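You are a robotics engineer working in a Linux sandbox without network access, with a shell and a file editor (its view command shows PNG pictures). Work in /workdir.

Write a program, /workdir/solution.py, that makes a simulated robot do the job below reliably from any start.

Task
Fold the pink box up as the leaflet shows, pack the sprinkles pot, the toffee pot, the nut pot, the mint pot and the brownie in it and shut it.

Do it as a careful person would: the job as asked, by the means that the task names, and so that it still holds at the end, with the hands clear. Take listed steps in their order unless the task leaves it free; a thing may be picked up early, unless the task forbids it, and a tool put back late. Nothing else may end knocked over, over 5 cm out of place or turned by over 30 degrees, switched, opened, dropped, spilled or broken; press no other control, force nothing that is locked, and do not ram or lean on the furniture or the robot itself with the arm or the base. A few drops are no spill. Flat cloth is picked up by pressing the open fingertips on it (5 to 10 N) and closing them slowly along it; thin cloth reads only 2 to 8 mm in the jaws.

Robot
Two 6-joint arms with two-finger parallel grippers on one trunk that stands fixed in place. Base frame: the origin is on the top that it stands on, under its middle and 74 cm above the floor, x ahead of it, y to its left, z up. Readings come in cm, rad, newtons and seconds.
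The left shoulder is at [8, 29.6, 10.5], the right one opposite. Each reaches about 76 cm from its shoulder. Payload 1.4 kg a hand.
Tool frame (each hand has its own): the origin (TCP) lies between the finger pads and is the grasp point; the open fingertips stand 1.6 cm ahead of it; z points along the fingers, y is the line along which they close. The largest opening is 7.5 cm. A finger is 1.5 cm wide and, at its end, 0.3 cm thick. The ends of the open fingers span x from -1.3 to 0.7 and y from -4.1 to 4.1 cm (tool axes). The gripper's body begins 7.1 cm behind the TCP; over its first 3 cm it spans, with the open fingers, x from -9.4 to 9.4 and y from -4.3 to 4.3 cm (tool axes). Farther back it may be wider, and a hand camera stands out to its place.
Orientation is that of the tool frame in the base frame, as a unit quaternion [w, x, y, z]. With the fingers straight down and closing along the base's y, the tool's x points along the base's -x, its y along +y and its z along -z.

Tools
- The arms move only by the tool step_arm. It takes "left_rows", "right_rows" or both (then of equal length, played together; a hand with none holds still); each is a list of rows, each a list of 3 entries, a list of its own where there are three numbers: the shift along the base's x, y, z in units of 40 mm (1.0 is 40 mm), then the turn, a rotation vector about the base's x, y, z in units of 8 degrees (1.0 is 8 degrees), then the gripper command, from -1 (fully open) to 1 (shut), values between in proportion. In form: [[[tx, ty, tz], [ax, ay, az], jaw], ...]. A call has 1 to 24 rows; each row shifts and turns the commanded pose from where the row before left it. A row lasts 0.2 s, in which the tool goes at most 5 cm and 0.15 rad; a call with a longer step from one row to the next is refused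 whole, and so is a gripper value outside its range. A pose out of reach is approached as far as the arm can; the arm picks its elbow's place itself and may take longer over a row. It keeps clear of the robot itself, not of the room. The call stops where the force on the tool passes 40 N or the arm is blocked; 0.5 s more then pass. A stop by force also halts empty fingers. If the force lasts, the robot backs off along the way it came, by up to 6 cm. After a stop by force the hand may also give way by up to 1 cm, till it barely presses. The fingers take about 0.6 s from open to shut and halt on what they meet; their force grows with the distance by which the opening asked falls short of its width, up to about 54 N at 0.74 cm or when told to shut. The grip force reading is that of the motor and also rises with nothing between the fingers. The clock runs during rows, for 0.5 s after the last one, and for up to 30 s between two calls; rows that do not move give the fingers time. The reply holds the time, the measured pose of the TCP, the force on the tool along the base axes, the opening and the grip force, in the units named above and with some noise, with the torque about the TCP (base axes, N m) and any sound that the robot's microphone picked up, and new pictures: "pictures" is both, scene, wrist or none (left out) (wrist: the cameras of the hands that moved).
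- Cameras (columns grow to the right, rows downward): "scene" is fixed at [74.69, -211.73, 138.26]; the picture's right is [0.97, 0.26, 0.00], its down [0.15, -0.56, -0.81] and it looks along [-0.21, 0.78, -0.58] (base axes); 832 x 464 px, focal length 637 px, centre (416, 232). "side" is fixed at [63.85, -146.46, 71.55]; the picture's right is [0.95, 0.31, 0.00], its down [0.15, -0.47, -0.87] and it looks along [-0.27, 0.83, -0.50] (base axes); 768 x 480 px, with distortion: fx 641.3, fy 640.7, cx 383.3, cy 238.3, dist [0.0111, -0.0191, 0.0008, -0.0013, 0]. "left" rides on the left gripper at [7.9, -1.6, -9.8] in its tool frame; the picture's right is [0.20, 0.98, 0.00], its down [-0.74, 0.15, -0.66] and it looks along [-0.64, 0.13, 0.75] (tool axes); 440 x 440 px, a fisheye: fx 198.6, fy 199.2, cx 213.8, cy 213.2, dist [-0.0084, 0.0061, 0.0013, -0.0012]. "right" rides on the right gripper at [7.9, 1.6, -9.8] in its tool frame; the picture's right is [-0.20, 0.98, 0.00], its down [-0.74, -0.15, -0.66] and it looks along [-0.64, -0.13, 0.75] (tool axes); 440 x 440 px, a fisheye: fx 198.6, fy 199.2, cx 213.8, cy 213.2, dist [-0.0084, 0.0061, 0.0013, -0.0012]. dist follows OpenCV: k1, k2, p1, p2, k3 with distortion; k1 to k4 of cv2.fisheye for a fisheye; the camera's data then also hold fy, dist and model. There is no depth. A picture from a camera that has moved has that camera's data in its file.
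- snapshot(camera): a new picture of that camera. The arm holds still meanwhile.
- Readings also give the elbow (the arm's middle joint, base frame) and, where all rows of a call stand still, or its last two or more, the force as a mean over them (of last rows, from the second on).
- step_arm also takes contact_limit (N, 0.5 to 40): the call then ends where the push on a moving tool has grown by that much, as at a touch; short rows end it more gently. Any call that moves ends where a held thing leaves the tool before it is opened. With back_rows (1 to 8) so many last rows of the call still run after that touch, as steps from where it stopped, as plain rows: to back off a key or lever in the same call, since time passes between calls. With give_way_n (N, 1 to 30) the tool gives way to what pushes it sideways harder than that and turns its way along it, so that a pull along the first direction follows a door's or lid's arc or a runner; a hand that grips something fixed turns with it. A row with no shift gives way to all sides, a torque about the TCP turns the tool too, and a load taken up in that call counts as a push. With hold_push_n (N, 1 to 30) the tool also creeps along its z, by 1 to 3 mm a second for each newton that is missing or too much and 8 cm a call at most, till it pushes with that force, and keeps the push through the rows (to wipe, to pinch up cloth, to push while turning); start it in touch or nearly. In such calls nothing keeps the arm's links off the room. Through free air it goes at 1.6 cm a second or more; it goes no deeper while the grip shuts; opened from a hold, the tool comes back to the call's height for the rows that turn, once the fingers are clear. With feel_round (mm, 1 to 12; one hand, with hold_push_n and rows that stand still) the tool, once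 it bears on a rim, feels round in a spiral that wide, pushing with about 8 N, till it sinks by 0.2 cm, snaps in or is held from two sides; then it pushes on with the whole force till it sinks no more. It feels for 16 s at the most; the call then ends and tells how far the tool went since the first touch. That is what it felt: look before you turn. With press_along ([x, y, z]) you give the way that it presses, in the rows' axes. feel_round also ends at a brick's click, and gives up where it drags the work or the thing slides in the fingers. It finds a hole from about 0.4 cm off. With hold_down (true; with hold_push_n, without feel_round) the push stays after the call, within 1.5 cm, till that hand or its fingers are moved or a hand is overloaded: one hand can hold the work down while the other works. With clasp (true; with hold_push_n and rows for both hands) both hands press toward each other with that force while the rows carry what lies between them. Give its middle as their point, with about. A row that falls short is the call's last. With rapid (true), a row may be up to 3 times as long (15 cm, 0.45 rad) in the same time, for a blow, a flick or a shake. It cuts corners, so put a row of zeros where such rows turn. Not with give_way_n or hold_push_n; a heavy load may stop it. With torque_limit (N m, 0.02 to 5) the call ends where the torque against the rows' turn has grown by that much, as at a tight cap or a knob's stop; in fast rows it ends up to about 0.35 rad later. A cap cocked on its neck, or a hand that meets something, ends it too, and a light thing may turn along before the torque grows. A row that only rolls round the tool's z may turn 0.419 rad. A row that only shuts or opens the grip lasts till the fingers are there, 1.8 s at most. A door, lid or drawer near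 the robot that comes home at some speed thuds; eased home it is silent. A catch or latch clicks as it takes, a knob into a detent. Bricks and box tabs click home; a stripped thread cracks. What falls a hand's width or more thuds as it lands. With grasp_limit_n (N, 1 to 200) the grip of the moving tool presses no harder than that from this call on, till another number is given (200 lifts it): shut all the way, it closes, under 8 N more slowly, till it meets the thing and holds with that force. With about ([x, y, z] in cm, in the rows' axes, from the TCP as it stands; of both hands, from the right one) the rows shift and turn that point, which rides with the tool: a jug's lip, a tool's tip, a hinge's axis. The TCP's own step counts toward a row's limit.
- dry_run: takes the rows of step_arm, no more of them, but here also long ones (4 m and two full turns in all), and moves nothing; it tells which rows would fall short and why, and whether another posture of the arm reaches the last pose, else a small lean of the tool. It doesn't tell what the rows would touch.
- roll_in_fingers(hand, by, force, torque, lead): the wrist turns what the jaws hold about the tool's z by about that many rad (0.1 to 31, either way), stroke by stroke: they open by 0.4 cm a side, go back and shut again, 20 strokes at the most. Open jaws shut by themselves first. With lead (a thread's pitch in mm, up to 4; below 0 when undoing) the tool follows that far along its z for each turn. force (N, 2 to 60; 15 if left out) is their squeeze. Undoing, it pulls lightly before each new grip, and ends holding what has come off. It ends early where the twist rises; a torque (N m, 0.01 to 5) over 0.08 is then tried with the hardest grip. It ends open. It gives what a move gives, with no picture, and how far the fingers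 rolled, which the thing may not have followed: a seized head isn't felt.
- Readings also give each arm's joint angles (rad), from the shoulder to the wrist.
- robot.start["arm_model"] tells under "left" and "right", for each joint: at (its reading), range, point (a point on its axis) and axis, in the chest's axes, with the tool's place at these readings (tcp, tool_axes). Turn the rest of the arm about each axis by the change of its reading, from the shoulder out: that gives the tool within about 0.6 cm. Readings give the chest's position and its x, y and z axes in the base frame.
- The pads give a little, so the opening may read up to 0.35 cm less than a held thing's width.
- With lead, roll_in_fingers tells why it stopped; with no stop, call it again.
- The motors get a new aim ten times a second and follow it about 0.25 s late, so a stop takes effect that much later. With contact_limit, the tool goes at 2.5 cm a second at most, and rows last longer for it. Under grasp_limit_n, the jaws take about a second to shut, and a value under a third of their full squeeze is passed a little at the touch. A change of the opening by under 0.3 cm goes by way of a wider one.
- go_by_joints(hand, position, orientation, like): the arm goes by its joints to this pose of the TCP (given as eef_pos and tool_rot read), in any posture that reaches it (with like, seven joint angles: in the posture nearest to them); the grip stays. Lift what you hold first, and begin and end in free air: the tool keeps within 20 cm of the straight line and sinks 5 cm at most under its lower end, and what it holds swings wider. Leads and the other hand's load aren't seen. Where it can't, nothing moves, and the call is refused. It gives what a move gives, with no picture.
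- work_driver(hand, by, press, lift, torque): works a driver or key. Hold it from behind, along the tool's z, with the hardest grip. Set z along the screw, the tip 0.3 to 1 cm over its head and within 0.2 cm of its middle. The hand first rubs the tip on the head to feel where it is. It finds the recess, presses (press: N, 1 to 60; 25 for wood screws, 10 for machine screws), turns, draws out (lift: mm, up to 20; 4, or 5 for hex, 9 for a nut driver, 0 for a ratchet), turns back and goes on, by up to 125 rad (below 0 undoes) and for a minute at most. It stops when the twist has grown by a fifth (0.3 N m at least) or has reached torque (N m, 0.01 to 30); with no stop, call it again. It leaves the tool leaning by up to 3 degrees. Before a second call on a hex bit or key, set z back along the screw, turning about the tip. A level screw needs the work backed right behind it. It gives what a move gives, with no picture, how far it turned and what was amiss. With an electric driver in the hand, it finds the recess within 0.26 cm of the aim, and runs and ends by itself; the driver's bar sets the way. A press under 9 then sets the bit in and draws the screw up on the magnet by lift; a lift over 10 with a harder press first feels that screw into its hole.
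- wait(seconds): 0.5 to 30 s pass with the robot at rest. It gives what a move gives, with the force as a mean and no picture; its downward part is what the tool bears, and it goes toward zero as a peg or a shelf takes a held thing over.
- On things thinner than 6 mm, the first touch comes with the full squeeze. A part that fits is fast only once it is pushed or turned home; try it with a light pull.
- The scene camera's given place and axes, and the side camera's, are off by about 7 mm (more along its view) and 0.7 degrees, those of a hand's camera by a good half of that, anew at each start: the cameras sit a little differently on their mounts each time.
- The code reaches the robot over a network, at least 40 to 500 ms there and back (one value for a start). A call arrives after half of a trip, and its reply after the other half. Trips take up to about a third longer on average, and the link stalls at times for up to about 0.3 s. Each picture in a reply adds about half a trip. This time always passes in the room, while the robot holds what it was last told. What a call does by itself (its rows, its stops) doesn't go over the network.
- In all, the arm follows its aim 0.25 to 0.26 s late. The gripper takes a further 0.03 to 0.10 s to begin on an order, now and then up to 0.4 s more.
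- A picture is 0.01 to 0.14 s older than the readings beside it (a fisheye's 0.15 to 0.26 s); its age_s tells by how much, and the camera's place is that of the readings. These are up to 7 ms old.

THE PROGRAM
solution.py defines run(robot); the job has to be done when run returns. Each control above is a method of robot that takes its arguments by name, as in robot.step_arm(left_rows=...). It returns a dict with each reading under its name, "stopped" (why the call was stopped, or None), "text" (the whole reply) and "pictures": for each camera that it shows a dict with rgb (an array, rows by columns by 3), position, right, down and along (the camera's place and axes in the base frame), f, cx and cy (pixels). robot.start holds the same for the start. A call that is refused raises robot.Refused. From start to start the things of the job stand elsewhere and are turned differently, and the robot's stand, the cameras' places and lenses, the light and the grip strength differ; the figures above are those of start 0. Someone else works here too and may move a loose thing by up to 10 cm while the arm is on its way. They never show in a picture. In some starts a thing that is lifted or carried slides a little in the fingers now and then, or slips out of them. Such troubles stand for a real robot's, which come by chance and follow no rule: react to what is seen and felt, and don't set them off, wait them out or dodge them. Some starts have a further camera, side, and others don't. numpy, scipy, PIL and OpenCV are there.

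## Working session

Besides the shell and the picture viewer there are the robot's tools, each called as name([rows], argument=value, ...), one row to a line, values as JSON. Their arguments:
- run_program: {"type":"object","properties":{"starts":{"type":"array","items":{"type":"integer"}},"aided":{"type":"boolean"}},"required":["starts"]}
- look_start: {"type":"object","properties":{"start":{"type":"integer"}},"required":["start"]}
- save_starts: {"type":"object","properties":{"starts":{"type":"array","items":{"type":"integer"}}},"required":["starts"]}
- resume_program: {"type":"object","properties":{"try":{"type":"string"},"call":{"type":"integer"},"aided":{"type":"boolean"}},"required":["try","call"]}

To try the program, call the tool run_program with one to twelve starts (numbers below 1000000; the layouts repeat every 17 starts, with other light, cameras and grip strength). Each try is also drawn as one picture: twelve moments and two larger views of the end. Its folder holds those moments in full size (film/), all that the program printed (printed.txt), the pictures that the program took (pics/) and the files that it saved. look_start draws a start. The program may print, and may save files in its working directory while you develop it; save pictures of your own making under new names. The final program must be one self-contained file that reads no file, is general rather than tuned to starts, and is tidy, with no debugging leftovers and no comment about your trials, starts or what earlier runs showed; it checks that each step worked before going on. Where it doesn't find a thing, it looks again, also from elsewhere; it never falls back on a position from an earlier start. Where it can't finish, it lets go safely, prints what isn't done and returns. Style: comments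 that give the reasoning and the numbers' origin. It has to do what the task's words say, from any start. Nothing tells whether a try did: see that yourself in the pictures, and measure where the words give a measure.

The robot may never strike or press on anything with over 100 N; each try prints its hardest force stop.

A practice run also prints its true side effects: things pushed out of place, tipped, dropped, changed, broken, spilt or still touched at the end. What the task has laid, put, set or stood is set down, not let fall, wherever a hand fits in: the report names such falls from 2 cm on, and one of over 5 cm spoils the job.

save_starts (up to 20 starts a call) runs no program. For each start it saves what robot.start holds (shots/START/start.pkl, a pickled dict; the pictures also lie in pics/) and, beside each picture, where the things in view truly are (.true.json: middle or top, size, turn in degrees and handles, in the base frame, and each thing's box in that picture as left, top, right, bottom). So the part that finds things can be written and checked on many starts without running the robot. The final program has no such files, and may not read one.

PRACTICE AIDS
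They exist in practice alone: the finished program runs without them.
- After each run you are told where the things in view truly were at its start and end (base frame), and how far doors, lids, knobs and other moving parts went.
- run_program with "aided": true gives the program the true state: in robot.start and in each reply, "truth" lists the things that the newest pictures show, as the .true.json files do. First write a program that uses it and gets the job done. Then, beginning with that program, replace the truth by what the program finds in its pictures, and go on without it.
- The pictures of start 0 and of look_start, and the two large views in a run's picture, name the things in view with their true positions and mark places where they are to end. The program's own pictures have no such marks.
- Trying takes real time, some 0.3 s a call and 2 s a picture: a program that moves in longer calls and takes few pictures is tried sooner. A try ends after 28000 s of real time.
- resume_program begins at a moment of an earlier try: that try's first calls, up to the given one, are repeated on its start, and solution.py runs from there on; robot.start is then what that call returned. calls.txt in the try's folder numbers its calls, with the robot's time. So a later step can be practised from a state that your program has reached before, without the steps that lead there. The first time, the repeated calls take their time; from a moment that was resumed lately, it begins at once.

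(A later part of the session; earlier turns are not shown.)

run_program(starts=[103,121,111,112,116,117], aided=true)

```text
start 103: the program ran to its end; ended at 1509 s after 812 calls; force stops 0; side effects: none; picture: runs/082_start103/film.png
truly, at the start (base frame, cm): pink box middle [24.5, 22.6, 0.2], turned -148.0 degrees; sprinkles pot middle [1.1, 51.3, 1.4], turned 20.0 degrees; pink box inside top [24.6, 22.4, 0.3], turned -148.0 degrees; toffee pot middle [0.9, -12.4, 1.4], turned 49.0 degrees; nut pot middle [29.2, 53.5, 1.4], turned 78.0 degrees; mint pot middle [12.3, 58.5, 1.4], turned -160.0 degrees; brownie middle [9.2, 69.4, 1.2], turned 0.0 degrees; pink box left side middle [34.0, 28.4, 0.2], turned to 0.0 degrees (shut 90.0, open 0.0); pink box left back ear middle [40.2, 18.5, 0.2], turned to 0.0 degrees (shut 90.0, open 0.0); pink box left front ear middle [27.9, 38.4, 0.2], turned to -0.0 degrees (shut 90.0, open 0.0); pink box back wall middle [30.7, 12.6, 0.2], turned to -0.0 degrees (shut 90.0, open 0.0); pink box front wall middle [18.3, 32.5, 0.2], turned to -0.0 degrees (shut 90.0, open 0.0); pink box left lid wing middle [45.4, 8.1, 0.2], turned to 0.0 degrees (shut 90.0, open 0.0); pink box lid flap middle [42.2, -6.1, 0.2], turned to 0.0 degrees (shut 90.0, open 0.0); pink box wall top middle [16.8, 35.0, 0.2], turned to -0.0 degrees (shut 90.0, open 0.0); pink box inner wall middle [15.3, 37.4, 0.2], turned to -0.0 degrees (shut 90.0, open 0.0)
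truly, at the end (base frame, cm): pink box middle [31.4, 37.0, 0.2], turned 151.0 degrees; pink box inside top [31.3, 36.8, 0.3], turned 151.0 degrees; pink box lid middle [31.1, 36.4, 5.1], turned to 93.5 degrees (shut 90.0, open 0.0); pink box wall top middle [35.7, 44.7, 5.3], turned to 82.9 degrees (shut 90.0, open 0.0); pink box left lid wing middle [38.3, 32.7, 3.1], turned to 91.0 degrees (shut 90.0, open 0.0); pink box right lid wing middle [24.2, 40.5, 3.1], turned to 95.9 degrees (shut 90.0, open 0.0); pink box left side middle [39.0, 32.8, 2.7], turned to 89.5 degrees (shut 90.0, open 0.0); pink box lid flap middle [35.3, 44.0, 2.8], turned to 86.3 degrees (shut 90.0, open 0.0); pink box inner wall middle [35.5, 44.4, 2.8], turned to 96.2 degrees (shut 90.0, open 0.0); pink box back wall middle [26.9, 28.9, 2.7], turned to 87.7 degrees (shut 90.0, open 0.0); pink box right side middle [23.8, 41.2, 2.7], turned to 89.5 degrees (shut 90.0, open 0.0); pink box front wall middle [35.8, 45.0, 2.7], turned to 89.5 degrees (shut 90.0, open 0.0); pink box right back ear middle [22.1, 32.1, 2.7], turned to 90.8 degrees (shut 90.0, open 0.0); pink box right front ear middle [30.6, 47.5, 2.7], turned to 89.6 degrees (shut 90.0, open 0.0); black shaft seal middle [-16.0, -6.0, 0.7], turned 92.0 degrees
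truly, parts that move: pink box left side turns from 90 (shut) to 0 (open) degrees: 0 at the start, -0.1 to 137.8 on the way, 89.5 at the end; pink box left back ear turns from 90 (shut) to 0 (open) degrees: 0 at the start, -7.8 to 172 on the way, 90.5 at the end; pink box left front ear turns from 90 (shut) to 0 (open) degrees: -0 at the start, -8.7 to 172 on the way, 89.6 at the end; pink box back wall turns from 90 (shut) to 0 (open) degrees: -0 at the start, -2.1 to 88.9 on the way, 87.7 at the end; pink box front wall turns from 90 (shut) to 0 (open) degrees: -0 at the start, -0.1 to 90.7 on the way, 89.5 at the end; pink box left lid wing turns from 90 (shut) to 0 (open) degrees: 0 at the start, 0 to 161.7 on the way, 91 at the end; pink box lid flap turns from 90 (shut) to 0 (open) degrees: 0 at the start, 0 to 146.7 on the way, 86.3 at the end; pink box wall top turns from 90 (shut) to 0 (open) degrees: -0 at the start, -0 to 85.2 on the way, 82.9 at the end
Done: the box is folded, packed and shut.

start 121: the program ran to its end; ended at 1518 s after 740 calls; force stops 0; side effects: none; picture: runs/082_start121/film.png
truly, at the start (base frame, cm): pink box middle [30.5, -24.3, 0.2], turned 56.0 degrees; sprinkles pot middle [34.8, -53.0, 1.4], turned -60.0 degrees; pink box inside top [30.4, -24.2, 0.3], turned 56.0 degrees; toffee pot middle [22.9, 6.5, 1.4], turned 92.0 degrees; nut pot middle [63.5, -57.9, 1.4], turned -28.0 degrees; mint pot middle [49.3, -52.5, 1.4], turned 53.0 degrees; brownie middle [54.3, -47.4, 1.2], turned 122.0 degrees; black shaft seal middle [28.3, 15.6, 0.7], turned -43.0 degrees; pink box left side middle [24.2, -33.5, 0.2], turned to 0.0 degrees (shut 90.0, open 0.0); pink box left front ear middle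 [33.9, -40.2, 0.2], turned to -0.0 degrees (shut 90.0, open 0.0); pink box left back ear middle [14.6, -26.9, 0.2], turned to 0.0 degrees (shut 90.0, open 0.0); pink box front wall middle [40.2, -30.9, 0.2], turned to -0.0 degrees (shut 90.0, open 0.0); pink box right lid wing middle [17.1, -2.7, 0.2], turned to 0.0 degrees (shut 90.0, open 0.0); pink box wall top middle [42.6, -32.6, 0.2], turned to -0.0 degrees (shut 90.0, open 0.0); pink box inner wall middle [44.9, -34.2, 0.2], turned to 0.0 degrees (shut 90.0, open 0.0); pink box left lid wing middle [5.6, -19.5, 0.2], turned to 0.0 degrees (shut 90.0, open 0.0)
truly, at the end (base frame, cm): pink box middle [32.6, -36.8, 0.2], turned 32.0 degrees; sprinkles pot middle [31.4, -41.7, 1.7], turned -66.0 degrees; pink box inside top [32.5, -36.7, 0.3], turned 32.0 degrees; toffee pot middle [26.8, -35.0, 1.7], turned -10.0 degrees; nut pot middle [37.8, -38.0, 1.7], turned -46.0 degrees; mint pot middle [34.1, -31.6, 1.7], turned -175.0 degrees; brownie middle [32.0, -36.4, 1.5], turned 77.0 degrees; pink box lid middle [32.3, -36.3, 4.9], turned to 94.3 degrees (shut 90.0, open 0.0); pink box wall top middle [37.4, -44.3, 5.3], turned to 76.9 degrees (shut 90.0, open 0.0); pink box left lid wing middle [25.7, -40.7, 2.9], turned to 97.7 degrees (shut 90.0, open 0.0); pink box right lid wing middle [39.1, -32.2, 2.9], turned to 97.2 degrees (shut 90.0, open 0.0); pink box inner wall middle [37.2, -44.0, 2.9], turned to 102.1 degrees (shut 90.0, open 0.0); pink box lid flap middle [36.9, -43.6, 2.5], turned to 85.5 degrees (shut 90.0, open 0.0); pink box right side middle [39.9, -32.2, 2.7], turned to 89.7 degrees (shut 90.0, open 0.0); pink box left side middle [25.3, -41.5, 2.7], turned to 89.6 degrees (shut 90.0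, open 0.0); pink box back wall middle [27.7, -29.0, 2.7], turned to 87.8 degrees (shut 90.0, open 0.0)
truly, parts that move: pink box left side turns from 90 (shut) to 0 (open) degrees: 0 at the start, -0.1 to 138.3 on the way, 89.6 at the end; pink box left front ear turns from 90 (shut) to 0 (open) degrees: -0 at the start, -9.4 to 172 on the way, 89.6 at the end; pink box left back ear turns from 90 (shut) to 0 (open) degrees: 0 at the start, -8.6 to 172 on the way, 90.3 at the end; pink box front wall turns from 90 (shut) to 0 (open) degrees: -0 at the start, -0 to 90.7 on the way, 89.6 at the end; pink box right lid wing turns from 90 (shut) to 0 (open) degrees: 0 at the start, 0 to 169.8 on the way, 97.2 at the end; pink box wall top turns from 90 (shut) to 0 (open) degrees: -0 at the start, -0 to 87.3 on the way, 76.9 at the end; pink box inner wall turns from 90 (shut) to 0 (open) degrees: 0 at the start, 0 to 109.9 on the way, 102.1 at the end; pink box left lid wing turns from 90 (shut) to 0 (open) degrees: 0 at the start, 0 to 170.5 on the way, 97.7 at the end
Done: the box is folded, packed and shut.

start 111: the program ran to its end; ended at 1363 s after 730 calls; force stops 0; side effects: none; picture: runs/082_start111/film.png
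truly, at the start (base frame, cm): pink box middle [27.6, -28.6, 0.2], turned 55.0 degrees; sprinkles pot middle [55.1, -45.6, 1.4], turned -38.0 degrees; pink box inside top [27.5, -28.5, 0.3], turned 55.0 degrees; toffee pot middle [20.1, 0.4, 1.4], turned -152.0 degrees; nut pot middle [35.6, -57.5, 1.4], turned 55.0 degrees; mint pot middle [42.3, -67.2, 1.4], turned -33.0 degrees; brownie middle [63.3, -55.0, 1.2], turned 154.0 degrees; black shaft seal middle [28.3, 15.6, 0.7], turned -43.0 degrees; pink box left side middle [21.1, -37.8, 0.2], turned to 0.0 degrees (shut 90.0, open 0.0); pink box left front ear middle [30.8, -44.5, 0.2], turned to -0.0 degrees (shut 90.0, open 0.0); pink box left back ear middle [11.6, -31.0, 0.2], turned to 0.0 degrees (shut 90.0, open 0.0); pink box front wall middle [37.2, -35.3, 0.2], turned to -0.0 degrees (shut 90.0, open 0.0); pink box wall top middle [39.6, -37.0, 0.2], turned to -0.0 degrees (shut 90.0, open 0.0); pink box inner wall middle [41.9, -38.6, 0.2], turned to 0.0 degrees (shut 90.0, open 0.0); pink box back wall middle [18.0, -21.8, 0.2], turned to -0.0 degrees (shut 90.0, open 0.0); pink box left lid wing middle [2.7, -23.6, 0.2], turned to 0.0 degrees (shut 90.0, open 0.0)
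truly, at the end (base frame, cm): pink box middle [32.6, -36.4, 0.2], turned 33.0 degrees; sprinkles pot middle [38.2, -37.5, 1.7], turned -35.0 degrees; pink box inside top [32.5, -36.2, 0.3], turned 33.0 degrees; toffee pot middle [26.8, -34.7, 1.7], turned 88.0 degrees; nut pot middle [34.2, -30.1, 1.7], turned 27.0 degrees; mint pot middle [31.6, -42.3, 1.7], turned 58.0 degrees; brownie middle [32.3, -36.1, 1.5], turned 168.0 degrees; pink box lid middle [32.2, -35.8, 5.6], turned to 90.3 degrees (shut 90.0, open 0.0); pink box wall top middle [37.4, -43.8, 5.3], turned to 78.9 degrees (shut 90.0, open 0.0); pink box right lid wing middle [39.2, -31.8, 3.6], turned to 95.5 degrees (shut 90.0, open 0.0); pink box lid flap middle [37.0, -43.1, 3.8], turned to 89.0 degrees (shut 90.0, open 0.0); pink box left lid wing middle [25.7, -40.5, 3.6], turned to 93.5 degrees (shut 90.0, open 0.0); pink box right side middle [39.9, -31.7, 2.7], turned to 89.3 degrees (shut 90.0, open 0.0); pink box inner wall middle [37.2, -43.5, 2.9], turned to 100.1 degrees (shut 90.0, open 0.0); pink box back wall middle [27.6, -28.6, 2.7], turned to 87.5 degrees (shut 90.0, open 0.0); pink box left side middle [25.3, -41.1, 2.7], turned to 89.8 degrees (shut 90.0, open 0.0)
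truly, parts that move: pink box left side turns from 90 (shut) to 0 (open) degrees: 0 at the start, -0.2 to 137.5 on the way, 89.8 at the end; pink box left front ear turns from 90 (shut) to 0 (open) degrees: -0 at the start, -6.5 to 172 on the way, 89.6 at the end; pink box left back ear turns from 90 (shut) to 0 (open) degrees: 0 at the start, -6 to 172 on the way, 90.9 at the end; pink box front wall turns from 90 (shut) to 0 (open) degrees: -0 at the start, -0 to 90.7 on the way, 89.6 at the end; pink box wall top turns from 90 (shut) to 0 (open) degrees: -0 at the start, -0 to 96.6 on the way, 78.9 at the end; pink box inner wall turns from 90 (shut) to 0 (open) degrees: 0 at the start, 0 to 108.7 on the way, 100.1 at the end; pink box back wall turns from 90 (shut) to 0 (open) degrees: -0 at the start, -58.7 to 90.5 on the way, 87.5 at the end; pink box left lid wing turns from 90 (shut) to 0 (open) degrees: 0 at the start, 0 to 169.9 on the way, 93.5 at the end
Done: the box is folded, packed and shut.

start 112: the program ran to its end; ended at 594 s after 342 calls; force stops 2, the hardest at 46 N; side effects: churn crank tipped; churn crank on the floor; napkin carton was pushed out of place; churn crank was pushed out of place; picture: runs/082_start112/film.png
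truly, at the start (base frame, cm): pink box middle [24.4, -39.4, 0.2], turned 50.0 degrees; sprinkles pot middle [62.1, -66.4, 1.4], turned -49.0 degrees; pink box inside top [24.3, -39.3, 0.3], turned 50.0 degrees; toffee pot middle [19.6, 0.2, 1.4], turned -134.0 degrees; nut pot middle [47.2, -52.9, 1.4], turned -135.0 degrees; mint pot middle [50.6, -38.4, 1.4], turned 155.0 degrees; brownie middle [61.9, -39.0, 1.2], turned -82.0 degrees; pink box left side middle [17.1, -48.0, 0.2], turned to 0.0 degrees (shut 90.0, open 0.0); pink box left front ear middle [26.1, -55.6, 0.2], turned to -0.0 degrees (shut 90.0, open 0.0); pink box left back ear middle [8.3, -40.4, 0.2], turned to 0.0 degrees (shut 90.0, open 0.0); black shaft seal middle [28.3, 15.6, 0.7], turned -43.0 degrees; pink box front wall middle [33.4, -47.0, 0.2], turned to -0.0 degrees (shut 90.0, open 0.0); pink box wall top middle [35.6, -48.9, 0.2], turned to -0.0 degrees (shut 90.0, open 0.0); pink box back wall middle [15.5, -31.8, 0.2], turned to -0.0 degrees (shut 90.0, open 0.0); pink box inner wall middle [37.7, -50.7, 0.2], turned to -0.0 degrees (shut 90.0, open 0.0); pink box left lid wing middle [0.1, -32.2, 0.2], turned to 0.0 degrees (shut 90.0, open 0.0)
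truly, at the end (base frame, cm): pink box middle [23.4, -41.4, 0.2], turned 45.0 degrees; sprinkles pot middle [62.1, -66.4, 1.4], turned -49.0 degrees; pink box inside top [23.3, -41.3, 0.3], turned 45.0 degrees; toffee pot middle [23.5, 4.4, 1.4], turned 142.0 degrees; nut pot middle [48.8, -52.5, 1.4], turned 173.0 degrees; mint pot middle [56.0, -64.5, 1.4], turned -23.0 degrees; brownie middle [68.9, -62.9, 1.2], turned -69.0 degrees; black shaft seal middle [28.3, 15.6, 0.7], turned -43.0 degrees; pink box right lid wing middle [14.2, -17.8, 0.2], turned to 0.0 degrees (shut 90.0, open 0.0); pink box right back ear middle [23.1, -25.3, 0.2], turned to 0.0 degrees (shut 90.0, open 0.0); pink box lid middle [7.3, -25.2, 0.2], turned to 0.0 degrees (shut 90.0, open 0.0); pink box lid flap middle [-0.3, -17.6, 0.2], turned to 0.0 degrees (shut 90.0, open 0.0); pink box back wall middle [15.2, -33.1, 0.2], turned to -0.0 degrees (shut 90.0, open 0.0); pink box right side middle [31.4, -33.5, 0.2], turned to -0.0 degrees (shut 90.0, open 0.0); pink box left lid wing middle [-0.2, -32.2, 0.2], turned to 0.0 degrees (shut 90.0, open 0.0); pink box left back ear middle [7.3, -41.1, 0.2], turned to 0.0 degrees (shut 90.0, open 0.0)
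truly, parts that move: pink box left side turns from 90 (shut) to 0 (open) degrees: 0 at the start, 0 to 0 on the way, 0 at the end; pink box left front ear turns from 90 (shut) to 0 (open) degrees: -0 at the start, -0 to -0 on the way, 0 at the end; pink box left back ear turns from 90 (shut) to 0 (open) degrees: 0 at the start, 0 to 0 on the way, 0 at the end; pink box front wall turns from 90 (shut) to 0 (open) degrees: -0 at the start, -0 to -0 on the way, 0 at the end; pink box wall top turns from 90 (shut) to 0 (open) degrees: -0 at the start, -0 to -0 on the way, -0 at the end; pink box back wall turns from 90 (shut) to 0 (open) degrees: -0 at the start, -0 to -0 on the way, -0 at the end; pink box inner wall turns from 90 (shut) to 0 (open) degrees: -0 at the start, -0 to -0 on the way, -0 at the end; pink box left lid wing turns from 90 (shut) to 0 (open) degrees: 0 at the start, 0 to 0 on the way, 0 at the end
Giving up, since the things cannot be set aside. Not done: making room for the box, folding the side walls, folding the ears in, rolling the front wall over, folding the back wall, the flap and the wings, packing the pots and the brownie, shutting the lid.

start 116: the program ran to its end; ended at 1207 s after 669 calls; force stops 0; side effects: none; picture: runs/082_start116/film.png
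truly, at the start (base frame, cm): pink box middle [25.5, -36.9, 0.2], turned 43.0 degrees; sprinkles pot middle [61.8, -51.4, 1.4], turned 30.0 degrees; pink box inside top [25.4, -36.8, 0.3], turned 43.0 degrees; toffee pot middle [16.4, 4.0, 1.4], turned 137.0 degrees; nut pot middle [53.0, -45.7, 1.4], turned 173.0 degrees; mint pot middle [53.4, -63.7, 1.4], turned 171.0 degrees; brownie middle [65.1, -35.9, 1.2], turned 168.0 degrees; pink box left side middle [17.3, -44.6, 0.2], turned to 0.0 degrees (shut 90.0, open 0.0); pink box left front ear middle [25.4, -53.1, 0.2], turned to -0.0 degrees (shut 90.0, open 0.0); black shaft seal middle [28.3, 15.6, 0.7], turned -43.0 degrees; pink box left back ear middle [9.3, -36.1, 0.2], turned to 0.0 degrees (shut 90.0, open 0.0); pink box front wall middle [33.5, -45.4, 0.2], turned to -0.0 degrees (shut 90.0, open 0.0); pink box wall top middle [35.5, -47.5, 0.2], turned to -0.0 degrees (shut 90.0, open 0.0); pink box inner wall middle [37.5, -49.6, 0.2], turned to 0.0 degrees (shut 90.0, open 0.0); pink box back wall middle [17.4, -28.4, 0.2], turned to -0.0 degrees (shut 90.0, open 0.0); pink box left lid wing middle [2.1, -27.0, 0.2], turned to 0.0 degrees (shut 90.0, open 0.0)
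truly, at the end (base frame, cm): pink box middle [30.6, -36.9, 0.2], turned 32.0 degrees; sprinkles pot middle [36.3, -37.9, 1.7], turned 46.0 degrees; pink box inside top [30.5, -36.7, 0.3], turned 32.0 degrees; toffee pot middle [25.0, -35.1, 1.7], turned -10.0 degrees; nut pot middle [29.6, -41.7, 1.7], turned 83.0 degrees; mint pot middle [32.5, -31.1, 1.7], turned -50.0 degrees; brownie middle [30.2, -36.6, 1.5], turned 167.0 degrees; pink box lid middle [30.2, -36.3, 5.4], turned to 91.4 degrees (shut 90.0, open 0.0); pink box wall top middle [35.3, -44.4, 5.3], turned to 79.4 degrees (shut 90.0, open 0.0); pink box right lid wing middle [37.2, -32.4, 3.4], turned to 96.0 degrees (shut 90.0, open 0.0); pink box lid flap middle [34.8, -43.7, 3.5], turned to 88.2 degrees (shut 90.0, open 0.0); pink box left lid wing middle [23.6, -40.8, 3.4], turned to 94.3 degrees (shut 90.0, open 0.0); pink box right side middle [38.0, -32.3, 2.7], turned to 89.4 degrees (shut 90.0, open 0.0); pink box inner wall middle [35.1, -44.1, 2.9], turned to 99.6 degrees (shut 90.0, open 0.0); pink box left side middle [23.3, -41.4, 2.7], turned to 90.6 degrees (shut 90.0, open 0.0); pink box back wall middle [25.7, -29.0, 2.7], turned to 87.5 degrees (shut 90.0, open 0.0)
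truly, parts that move: pink box left side turns from 90 (shut) to 0 (open) degrees: 0 at the start, 0 to 137.9 on the way, 90.6 at the end; pink box left front ear turns from 90 (shut) to 0 (open) degrees: -0 at the start, -9.2 to 172 on the way, 89.6 at the end; pink box left back ear turns from 90 (shut) to 0 (open) degrees: 0 at the start, -9.7 to 172 on the way, 90.5 at the end; pink box front wall turns from 90 (shut) to 0 (open) degrees: -0 at the start, -0 to 90.5 on the way, 89.5 at the end; pink box wall top turns from 90 (shut) to 0 (open) degrees: -0 at the start, -0 to 96.5 on the way, 79.4 at the end; pink box inner wall turns from 90 (shut) to 0 (open) degrees: 0 at the start, 0 to 109 on the way, 99.6 at the end; pink box back wall turns from 90 (shut) to 0 (open) degrees: -0 at the start, -50.2 to 90.1 on the way, 87.5 at the end; pink box left lid wing turns from 90 (shut) to 0 (open) degrees: 0 at the start, 0 to 169.4 on the way, 94.3 at the end
Done: the box is folded, packed and shut.

start 117: the program ran to its end; ended at 1540 s after 833 calls; force stops 0; side effects: none; picture: runs/082_start117/film.png
truly, at the start (base frame, cm): pink box middle [23.6, -38.8, 0.2], turned 48.0 degrees; sprinkles pot middle [43.4, -57.0, 1.4], turned 38.0 degrees; pink box inside top [23.4, -38.7, 0.3], turned 48.0 degrees; toffee pot middle [32.6, -14.6, 1.4], turned -69.0 degrees; nut pot middle [43.8, -28.7, 1.4], turned 160.0 degrees; mint pot middle [46.9, -41.3, 1.4], turned 83.0 degrees; brownie middle [54.2, -31.9, 1.2], turned 62.0 degrees; pink box left side middle [16.0, -47.1, 0.2], turned to 0.0 degrees (shut 90.0, open 0.0); pink box left front ear middle [24.7, -55.0, 0.2], turned to -0.0 degrees (shut 90.0, open 0.0);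 black shaft seal middle [24.7, 19.1, 0.7], turned -43.0 degrees; pink box left back ear middle [7.4, -39.3, 0.2], turned to 0.0 degrees (shut 90.0, open 0.0); pink box front wall middle [32.3, -46.7, 0.2], turned to -0.0 degrees (shut 90.0, open 0.0); pink box wall top middle [34.4, -48.6, 0.2], turned to -0.0 degrees (shut 90.0, open 0.0); pink box inner wall middle [36.5, -50.6, 0.2], turned to 0.0 degrees (shut 90.0, open 0.0); pink box back wall middle [14.9, -30.9, 0.2], turned to -0.0 degrees (shut 90.0, open 0.0); pink box left lid wing middle [-0.5, -30.7, 0.2], turned to 0.0 degrees (shut 90.0, open 0.0)
truly, at the end (base frame, cm): pink box middle [32.9, -37.3, 0.2], turned 31.0 degrees; sprinkles pot middle [38.7, -38.7, 1.7], turned 68.0 degrees; pink box inside top [32.8, -37.1, 0.3], turned 31.0 degrees; toffee pot middle [26.8, -35.4, 1.7], turned -66.0 degrees; nut pot middle [34.6, -31.3, 1.7], turned -98.0 degrees; mint pot middle [31.7, -42.5, 1.7], turned 4.0 degrees; brownie middle [32.4, -36.9, 1.5], turned 77.0 degrees; pink box lid middle [32.5, -36.7, 5.0], turned to 94.0 degrees (shut 90.0, open 0.0); pink box wall top middle [37.5, -44.8, 5.3], turned to 83.5 degrees (shut 90.0, open 0.0); pink box right lid wing middle [39.3, -32.8, 3.0], turned to 101.2 degrees (shut 90.0, open 0.0); pink box left lid wing middle [25.8, -41.1, 3.0], turned to 94.2 degrees (shut 90.0, open 0.0); pink box right side middle [40.3, -32.8, 2.7], turned to 89.6 degrees (shut 90.0, open 0.0); pink box lid flap middle [37.1, -44.1, 2.6], turned to 85.8 degrees (shut 90.0, open 0.0); pink box inner wall middle [37.3, -44.5, 2.8], turned to 95.7 degrees (shut 90.0, open 0.0); pink box back wall middle [28.1, -29.4, 2.7], turned to 87.7 degrees (shut 90.0, open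 0.0); pink box left side middle [25.5, -41.8, 2.7], turned to 89.6 degrees (shut 90.0, open 0.0)
truly, parts that move: pink box left side turns from 90 (shut) to 0 (open) degrees: 0 at the start, -0.1 to 137.7 on the way, 89.6 at the end; pink box left front ear turns from 90 (shut) to 0 (open) degrees: -0 at the start, -6.8 to 172 on the way, 89.6 at the end; pink box left back ear turns from 90 (shut) to 0 (open) degrees: 0 at the start, -6.2 to 172 on the way, 89.9 at the end; pink box front wall turns from 90 (shut) to 0 (open) degrees: -0 at the start, -0 to 90.6 on the way, 89.5 at the end; pink box wall top turns from 90 (shut) to 0 (open) degrees: -0 at the start, -0 to 90.8 on the way, 83.5 at the end; pink box inner wall turns from 90 (shut) to 0 (open) degrees: 0 at the start, 0 to 111.2 on the way, 95.7 at the end; pink box back wall turns from 90 (shut) to 0 (open) degrees: -0 at the start, -10.1 to 90.5 on the way, 87.7 at the end; pink box left lid wing turns from 90 (shut) to 0 (open) degrees: 0 at the start, 0 to 169.2 on the way, 94.2 at the end
Done: the box is folded, packed and shut.
```

```bash
cd /workdir; grep -n -E "FAILED|SEARCHED|  stock" runs/082_start{103,121,111,116,117}/log.txt | cut -c1-330; grep -n -E "FAILED|SEARCHED|saved|  stock|refind|survey|room|lies|lay|turn |footing|spots|leaflet " runs/082_start112/log.txt | cut -c1-220 | head -90
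```

```text
runs/082_start103/log.txt:798:   stock [('pot', array([-3.89, -4.52]), np.float32(0.98)), ('pot', array([4.83, 4.08]), np.float64(0.98)), ('pot', array([-4.3 ,  4.49]), np.float64(0.98)), ('pot', array([ 2.77, -2.93]), np.float64(0.96)), ('brownie', array([-0.51,  0.78]), np.float64(0.79))]
runs/082_start121/log.txt:55:FAILED Stopped('the jaws have missed a pot') ['move_thing:1674']
runs/082_start121/log.txt:723:   stock [('pot', array([-3.86,  4.56]), np.float32(0.98)), ('pot', array([ 3.84, -3.79]), np.float64(0.98)), ('pot', array([-3.63, -3.46]), np.float64(0.96)), ('pot', array([4.21, 3.49]), np.float64(0.95)), ('brownie', array([-0.21,  0.64]), np.float64(0.88))]
runs/082_start111/log.txt:736:   stock [('pot', array([-4.12, -4.44]), np.float32(0.98)), ('pot', array([-3.94,  4.49]), np.float64(0.98)), ('brownie', array([-0.06,  0.36]), np.float64(0.98)), ('pot', array([4.81, 4.29]), np.float64(0.98)), ('pot', array([ 4.07, -4.01]), np.float64(0.98))]
runs/082_start116/log.txt:659:   stock [('pot', array([-3.39, -3.7 ]), np.float32(0.98)), ('pot', array([4.74, 3.73]), np.float64(0.98)), ('pot', array([ 4.38, -4.03]), np.float64(0.98)), ('pot', array([-3.85,  4.33]), np.float64(0.98)), ('brownie', array([-0.08,  0.3 ]), np.float64(0.97))]
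runs/082_start117/log.txt:77:FAILED Stopped('stopped in row 1 (right hand): the held thing left the tool; the commanded pose is now the measured one') ['move_thing:1685', 'descend:687', 'go:638', 'move:635']
runs/082_start117/log.txt:813:   stock [('pot', array([-4.11,  4.64]), np.float32(0.98)), ('pot', array([-3.68, -3.92]), np.float64(0.98)), ('pot', array([4.79, 4.06]), np.float64(0.98)), ('pot', array([ 4.36, -4.33]), np.float64(0.98)), ('brownie', array([-0.05,  0.42]), np.float64(0.92))]
16:   footing 1.824858757062147 0.8502824858757062
23:   leaflet 172 41.29999999999997 15.099999999999994 -39.0
24:   survey [pot(12.9,13.1,-12|0.97), pot(69.5,-5.4,-12|0.97), pot(61.8,7.2,-12|0.93), brownie(70.0,14.5,96|0.91)]
31:   survey [pot(12.9,13.1,-12|0.98), pot(69.6,-5.4,-12|0.97), pot(61.8,7.2,-12|0.95), brownie(70.1,14.5,95|0.92), pot(88.9,-4.7,-12|0.78)]
32:   spots 114
33:   room [10.   70.    0.93  0.74  0.  ]
35:   refind pot(12.9,13.1,-12|0.98) [pot(12.8,13.1,-12|0.96)]
36:   room [10.   70.    0.97  0.74  0.  ]
50:   refind pot(12.8,19.2,-96|0.98) [pot(12.8,19.0,-12|0.96), brownie(7.0,24.2,41|0.75)]
51:   room [30.    0.    0.96  0.81  0.  ]
53:   !! leaflet 0.4 2 [-9.4 -4.3 -8. ] 19 23 19 of 23 right move_thing:1665
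55:   refind pot(61.8,7.2,-12|0.95) []
57:FAILED Stopped('a pot is not where it was') ['move_thing:1666']
67:   survey [pot(12.8,18.7,-12|0.97), pot(75.7,-12.2,-12|0.87)]
74:   survey [pot(12.7,18.8,-12|0.98), pot(75.8,-12.2,-12|0.92), pot(83.5,-7.5,-12|0.70), brownie(89.2,3.8,113|0.70)]
81:   survey [pot(12.7,18.8,-12|0.99), pot(75.8,-12.1,-12|0.94), brownie(89.1,3.8,114|0.81), pot(83.4,-7.3,-12|0.80), pot(89.0,-4.5,-12|0.76)]
82:   lies pot(12.7,18.8,0|3.74)
83:   lies pot(76.1,-12.1,0|3.38)
84:   lies pot(83.7,-7.3,0|3.01)
85:   lies pot(92.3,-4.7,0|1.00)[ 0.65 -0.72  0.22]
86:   room [30.    0.    0.96  0.93  0.  ]
88:   refind pot(75.8,-12.1,-12|0.94) [pot(75.9,-12.1,-12|0.96), pot(83.3,-7.6,-12|0.91)]
89:   room [30.    0.    0.96  0.93  0.  ]
106:FAILED Stopped('a pot has not got to its place') ['move_thing:1689']
119:   survey [pot(12.8,18.8,-12|0.97), pot(75.2,-12.0,-12|0.96), pot(83.1,-7.3,-12|0.87)]
126:   survey [pot(12.8,18.8,-12|0.98), pot(75.3,-12.0,-12|0.97), pot(83.4,-7.4,-12|0.91), pot(89.2,-4.7,-12|0.75), brownie(90.2,2.9,107|0.74)]
127:   lies pot(12.8,18.8,0|3.59)
128:   lies pot(75.5,-12.0,0|4.53)
129:   lies pot(83.5,-7.3,0|2.20)
130:   lies pot(86.9,-3.5,0|1.01)[ 0.  0. -1.]
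131:   room [30.   60.    0.96  0.93  0.  ]
133:   refind pot(75.3,-12.0,-12|0.97) [pot(75.6,-12.1,-12|0.96), pot(83.6,-7.8,-12|0.91)]
134:   room [30.   60.    0.96  0.93  0.  ]
151:FAILED Stopped('a pot has not got to its place') ['move_thing:1689']
161:   survey [pot(12.8,18.8,-12|0.97), pot(75.4,-12.5,-12|0.97), pot(83.2,-7.5,-12|0.89)]
168:   survey [pot(12.8,18.8,-12|0.98), pot(75.5,-12.5,-12|0.98), pot(83.4,-7.5,-12|0.91), pot(89.1,-4.7,-12|0.74), brownie(91.0,2.6,111|0.65)]
169:   lies pot(12.8,18.8,0|3.61)
170:   lies pot(75.8,-12.5,0|4.34)
171:   lies pot(83.5,-7.3,0|2.24)
172:   lies pot(91.9,-4.6,0|1.02)[ 0.65 -0.72  0.22]
173:   room [ 30.   -60.     0.96   0.93   0.  ]
175:   refind pot(75.5,-12.5,-12|0.98) [pot(83.9,-7.3,-12|0.96), pot(71.4,-4.1,-12|0.93)]
176:   room [ 30.   -60.     0.96   0.93   0.  ]
178:   refind pot(71.4,-4.1,-12|0.98) [pot(71.4,-4.2,-12|0.96)]
179:   room [ 30.   -60.     0.96   0.93   0.  ]
197:FAILED Stopped('a pot has not got to its place') ['move_thing:1689']
207:   survey [pot(12.7,18.8,-12|0.97), pot(71.0,-3.9,-12|0.97), pot(83.2,-7.4,-12|0.85)]
214:   survey [pot(12.8,18.8,-12|0.98), pot(71.1,-3.9,-12|0.97), pot(83.4,-7.4,-12|0.90), pot(89.1,-4.6,-12|0.73), brownie(90.9,2.6,110|0.70)]
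215:   lies pot(12.8,18.8,0|3.58)
216:   lies pot(71.3,-3.9,0|4.09)
217:   lies pot(83.6,-7.3,0|2.20)
218:   lies pot(86.8,-3.6,0|1.07)[ 0.  0. -1.]
219:   room [30.    0.    0.96  0.93  0.  ]
221:   refind pot(71.1,-3.9,-12|0.97) [pot(71.0,-3.9,-12|0.96), pot(82.9,-7.1,-12|0.84), pot(78.3,4.3,-12|0.76), pot(88.5,-4.3,-12|0.74)]
222:   room [30.    0.    0.96  0.93  0.  ]
240:FAILED Stopped('a pot has not got to its place') ['move_thing:1689']
250:   survey [pot(12.8,18.8,-12|0.97), pot(70.7,-3.7,-12|0.97), pot(83.2,-7.4,-12|0.87)]
257:   survey [pot(12.8,18.8,-12|0.98), pot(70.8,-3.8,-12|0.97), pot(83.4,-7.4,-12|0.91), pot(89.1,-4.7,-12|0.75), brownie(91.0,2.6,111|0.70)]
258:   lies pot(12.8,18.8,0|3.60)
259:   lies pot(71.1,-3.8,0|4.49)
260:   lies pot(83.6,-7.3,0|2.16)
261:   lies pot(86.9,-3.5,0|1.07)[ 0.  0. -1.]
262:   room [30.    0.    0.96  0.93  0.  ]
264:   refind pot(70.8,-3.8,-12|0.97) [pot(70.8,-3.8,-12|0.96), pot(82.9,-7.4,-12|0.83), brownie(77.4,6.6,9|0.75), pot(88.4,-4.6,-12|0.74)]
265:   room [30.    0.    0.96  0.93  0.  ]
282:FAILED Stopped('a pot has not got to its place') ['move_thing:1689']
292:   survey [pot(12.8,18.8,-12|0.97), pot(70.4,-4.0,-12|0.97), pot(83.1,-7.4,-12|0.87)]
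299:   survey [pot(12.8,18.8,-12|0.98), pot(70.5,-4.0,-12|0.97), pot(83.4,-7.4,-12|0.90), pot(89.1,-4.7,-12|0.75), brownie(91.0,2.5,110|0.68)]
300:   lies pot(12.8,18.8,0|3.60)
301:   lies pot(70.8,-4.0,0|4.41)
302:   lies pot(83.5,-7.3,0|2.16)
303:   lies pot(86.8,-3.6,0|1.05)[ 0.  0. -1.]
304:Giving up, since the things cannot be set aside. Not done: making room for the box, folding the side walls, folding the ears in, rolling the front wall over, folding the back wall, the flap and the wings, packing the
305:FAILED GiveUp('the things cannot be set aside') ['<genexpr>:2060', 'attempt:1930', 'park:1772']
```

View /workdir/runs/082_start112/film.png

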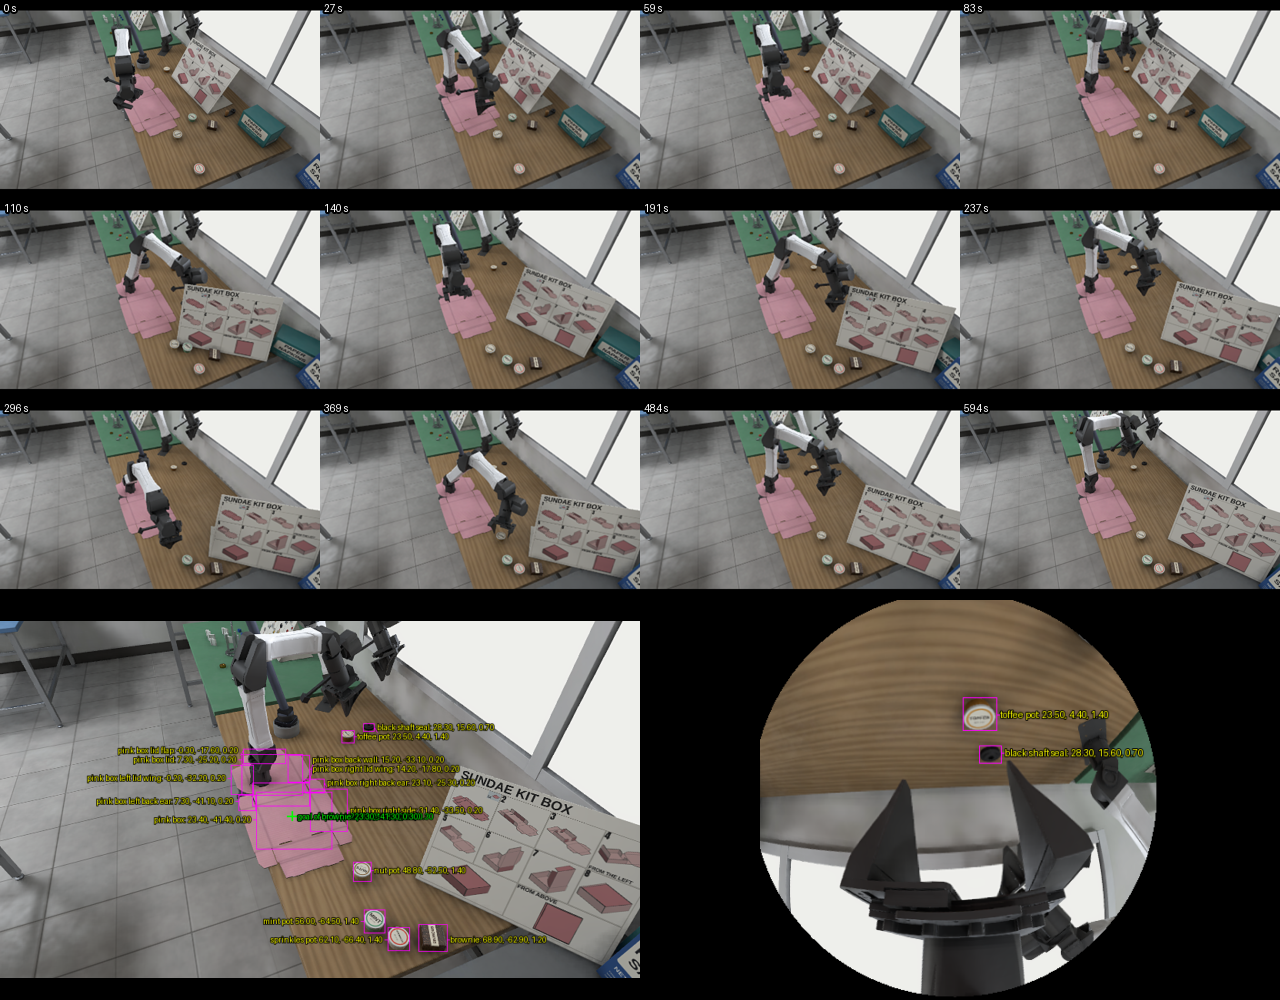

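```bash
cd /workdir; ls; wc -l src/*; cat src/00_head.py
```

```text
b.sh
c.sh
dev
log.pkl
m.png
m10.txt
m13.txt
m39.txt
p.sh
pics
q.sh
r.sh
runs
s.sh
shots
solution.py
src
src_0500
src_0640
src_0810
src_1250
src_1300
src_1315
src_1345
start0
survey.pkl
t.sh
tmp.png
   157 src/00_head.py
   329 src/10_vision.py
   350 src/20_hand.py
    68 src/24_plan.py
    49 src/25_find.py
    42 src/26_start.py
   125 src/27_things.py
    57 src/28_fallen.py
   376 src/30_fold.py
   219 src/35_pick.py
   140 src/40_lid.py
   154 src/50_job.py
  2066 total
import math

import cv2
import numpy as np
from scipy.spatial import cKDTree
from scipy.spatial.transform import Rotation

X, Y, Z = np.eye(3)


class GiveUp(Exception):
    """A step cannot be done; the text says which."""


class Stopped(Exception):
    """A move has not got to its end."""


def unit(v):
    v = np.asarray(v, float)
    return v / np.linalg.norm(v)


def exp(v):
    """Rotation matrix of a rotation vector in radians."""
    return cv2.Rodrigues(np.asarray(v, float))[0]


def log(R):
    return Rotation.from_matrix(R).as_rotvec()


def rot(axis, degrees):
    return exp(unit(axis) * math.radians(degrees))


def frame(z, x):
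    """Tool axes with the fingers along z and the camera as near to x as can be."""
    z = unit(z)
    x = unit(x - z * (x @ z))
    return np.stack([x, np.cross(z, x), z], 1)


def heading(degrees):
    return np.array([math.cos(math.radians(degrees)), math.sin(math.radians(degrees)), 0.0])


def bearing(v):
    return math.degrees(math.atan2(v[1], v[0]))


def wrap(degrees, period=360):
    return (degrees + period / 2) % period - period / 2


# ---------------------------------------------------------------- the arm's geometry
# Lengths and ranges are those of robot.start["arm_model"] for the right arm.
# The left arm is its mirror image and is worked in a mirrored world.
SHOULDER = np.array([6.0, -30.0, 10.5])
UPPER_ARM, FOREARM, FOREARM_BEND, WRIST_LINK = 26.4, 25.224, 0.2402, 7.4
WRIST_TO_TCP = np.array([4.4, 0.0, 16.62])
JOINT_LOW = np.array([-2.583, -1.536, FOREARM_BEND + 0.2, -1.536, 0.035, -2.059])
JOINT_HIGH = np.array([3.019, 2.059, 3.054, 1.536, 3.107, 2.059])


def joints(p, R):
    """Joint angles for a tool pose, with each joint's axis and a point on it."""
    wrist = p - R @ WRIST_TO_TCP
    w = wrist - SHOULDER
    q1 = math.atan2(w[1], w[0])
    out, side = np.array([math.cos(q1), math.sin(q1), 0]), np.array([-math.sin(q1), math.cos(q1), 0])
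    z = R[:, 2]
    pitch = math.atan2(z @ out, z[2]) % (2 * math.pi)
    link = math.sin(pitch) * out + math.cos(pitch) * Z
    u, v = (w - WRIST_LINK * link) @ out - 2, (w - WRIST_LINK * link)[2]
    cos_elbow = (u * u + v * v - UPPER_ARM ** 2 - FOREARM ** 2) / (2 * UPPER_ARM * FOREARM)
    elbow = math.acos(min(1, max(-1, cos_elbow)))
    q2 = math.atan2(u, v) - math.atan2(FOREARM * math.sin(elbow), UPPER_ARM + FOREARM * math.cos(elbow))
    q3 = elbow + FOREARM_BEND
    x0 = math.cos(pitch) * out - math.sin(pitch) * Z
    y0 = np.cross(z, x0)
    q = np.array([q1, q2, q3, pitch - q2 - q3, math.acos(min(1, max(-1, z @ side))),
                  math.atan2(R[:, 0] @ y0, R[:, 0] @ x0)])
    p2 = SHOULDER + 2 * out
    p3 = p2 + UPPER_ARM * (math.sin(q2) * out + math.cos(q2) * Z)
    return q, np.array([Z, side, side, side, x0, z]), np.array([SHOULDER, p2, p3, wrist - WRIST_LINK * link, wrist, wrist])


def forward(q):
    """The tool pose for these joint angles."""
    out, side = heading(math.degrees(q[0])), heading(math.degrees(q[0]) + 90)
    def along(angle): return math.sin(angle) * out + math.cos(angle) * Z
    pitch = q[1] + q[2] + q[3]
    wrist = SHOULDER + 2 * out + UPPER_ARM * along(q[1]) + FOREARM * along(q[1] + q[2] - FOREARM_BEND) + WRIST_LINK * along(pitch)
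    z = math.sin(q[4]) * along(pitch) + math.cos(q[4]) * side
    R = exp(q[5] * z) @ frame(z, along(pitch + math.pi / 2))
    return wrist + R @ WRIST_TO_TCP, R


def outward(p):
    """The level direction from the shoulder to this point."""
    return unit((p - SHOULDER) * [1, 1, 0])


def radius(p):
    """How far this point is from the axis of the arm's first joint."""
    return math.hypot(*(p - SHOULDER)[:2])


def foot_room(p, R):
    """The same for the hand's camera."""
    return radius(p + R @ [7.9, 1.6, -9.8])


def slack(p, R):
    """How far (rad) the nearest joint is from its stop."""
    q = joints(p, R)[0]
    return min((q - JOINT_LOW).min(), (JOINT_HIGH - q).min())


def margin(p, R):
    """The same, or how far the hand's camera is from the arm's own foot (15 cm count as 1)."""
    return min(slack(p, R), (foot_room(p, R) - 9.5) / 15)


def spheres(p, R):
    """Balls (middle, radius) that cover the arm: upper arm, forearm, wrist link, wrist motor, hand, rail, camera, fingers."""
    _, axes, at = joints(p, R); wrist = at[4]
    rods = ((at[1], at[2], 3.8), (at[2], at[3], 3.8), (at[3], wrist - 4 * axes[4], 3.5), (wrist, wrist - 6 * axes[4], 3.5), (wrist, wrist + 8 * R[:, 2], 4),
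            (p + R @ [-8, 0, -8.6], p + R @ [2, 0, -8.6], 3), (p + R @ [0, 0, -12], p + R @ [9, 1.6, -11], 2.5), (p + R @ [-2, 0, -7], p, 2.5))
    return np.array([(*(a + (b - a) * t), r) for a, b, r in rods for t in np.linspace(0, 1, 2 + int(np.linalg.norm(b - a) / 3))])


def within_reach(p, R):
    """This pose, or the one next to it that the joints' stops allow."""
    q = joints(p, R)[0]; allowed = np.clip(q, JOINT_LOW + 0.03, JOINT_HIGH - 0.03)
    return (p, R) if (q == allowed).all() else forward(allowed)


def steps_to(a, b, cm, degrees):
    """Even steps from one pose (place, axes, gap) to another, none longer than given."""
    r = log(b[1] @ a[1].T); n = max(1, math.ceil(max(np.linalg.norm(b[0] - a[0]) / cm, math.degrees(np.linalg.norm(r)) / degrees) - 1e-6))
    return [(a[0] + (b[0] - a[0]) * t, exp(r * t) @ a[1], a[2] + (b[2] - a[2]) * t) for t in np.arange(1, n + 1) / n]


# N cm per rad, measured by pressing a fingertip on the table.
STIFFNESS = np.array([200.0, 300, 350, 18, 17, 8]) * 100


def loaded(p, R, force, point):
    """The pose to ask for, so that the soft joints stand at (p, R) while the tool presses with this force at this point."""
    _, axes, at = joints(p, R)
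    give = np.cross(axes, point - at) @ force / STIFFNESS
    for j in range(5, -1, -1):
        H = exp(give[j] * axes[j])
        p, R = at[j] + H @ (p - at[j]), H @ R
    return p, R
```

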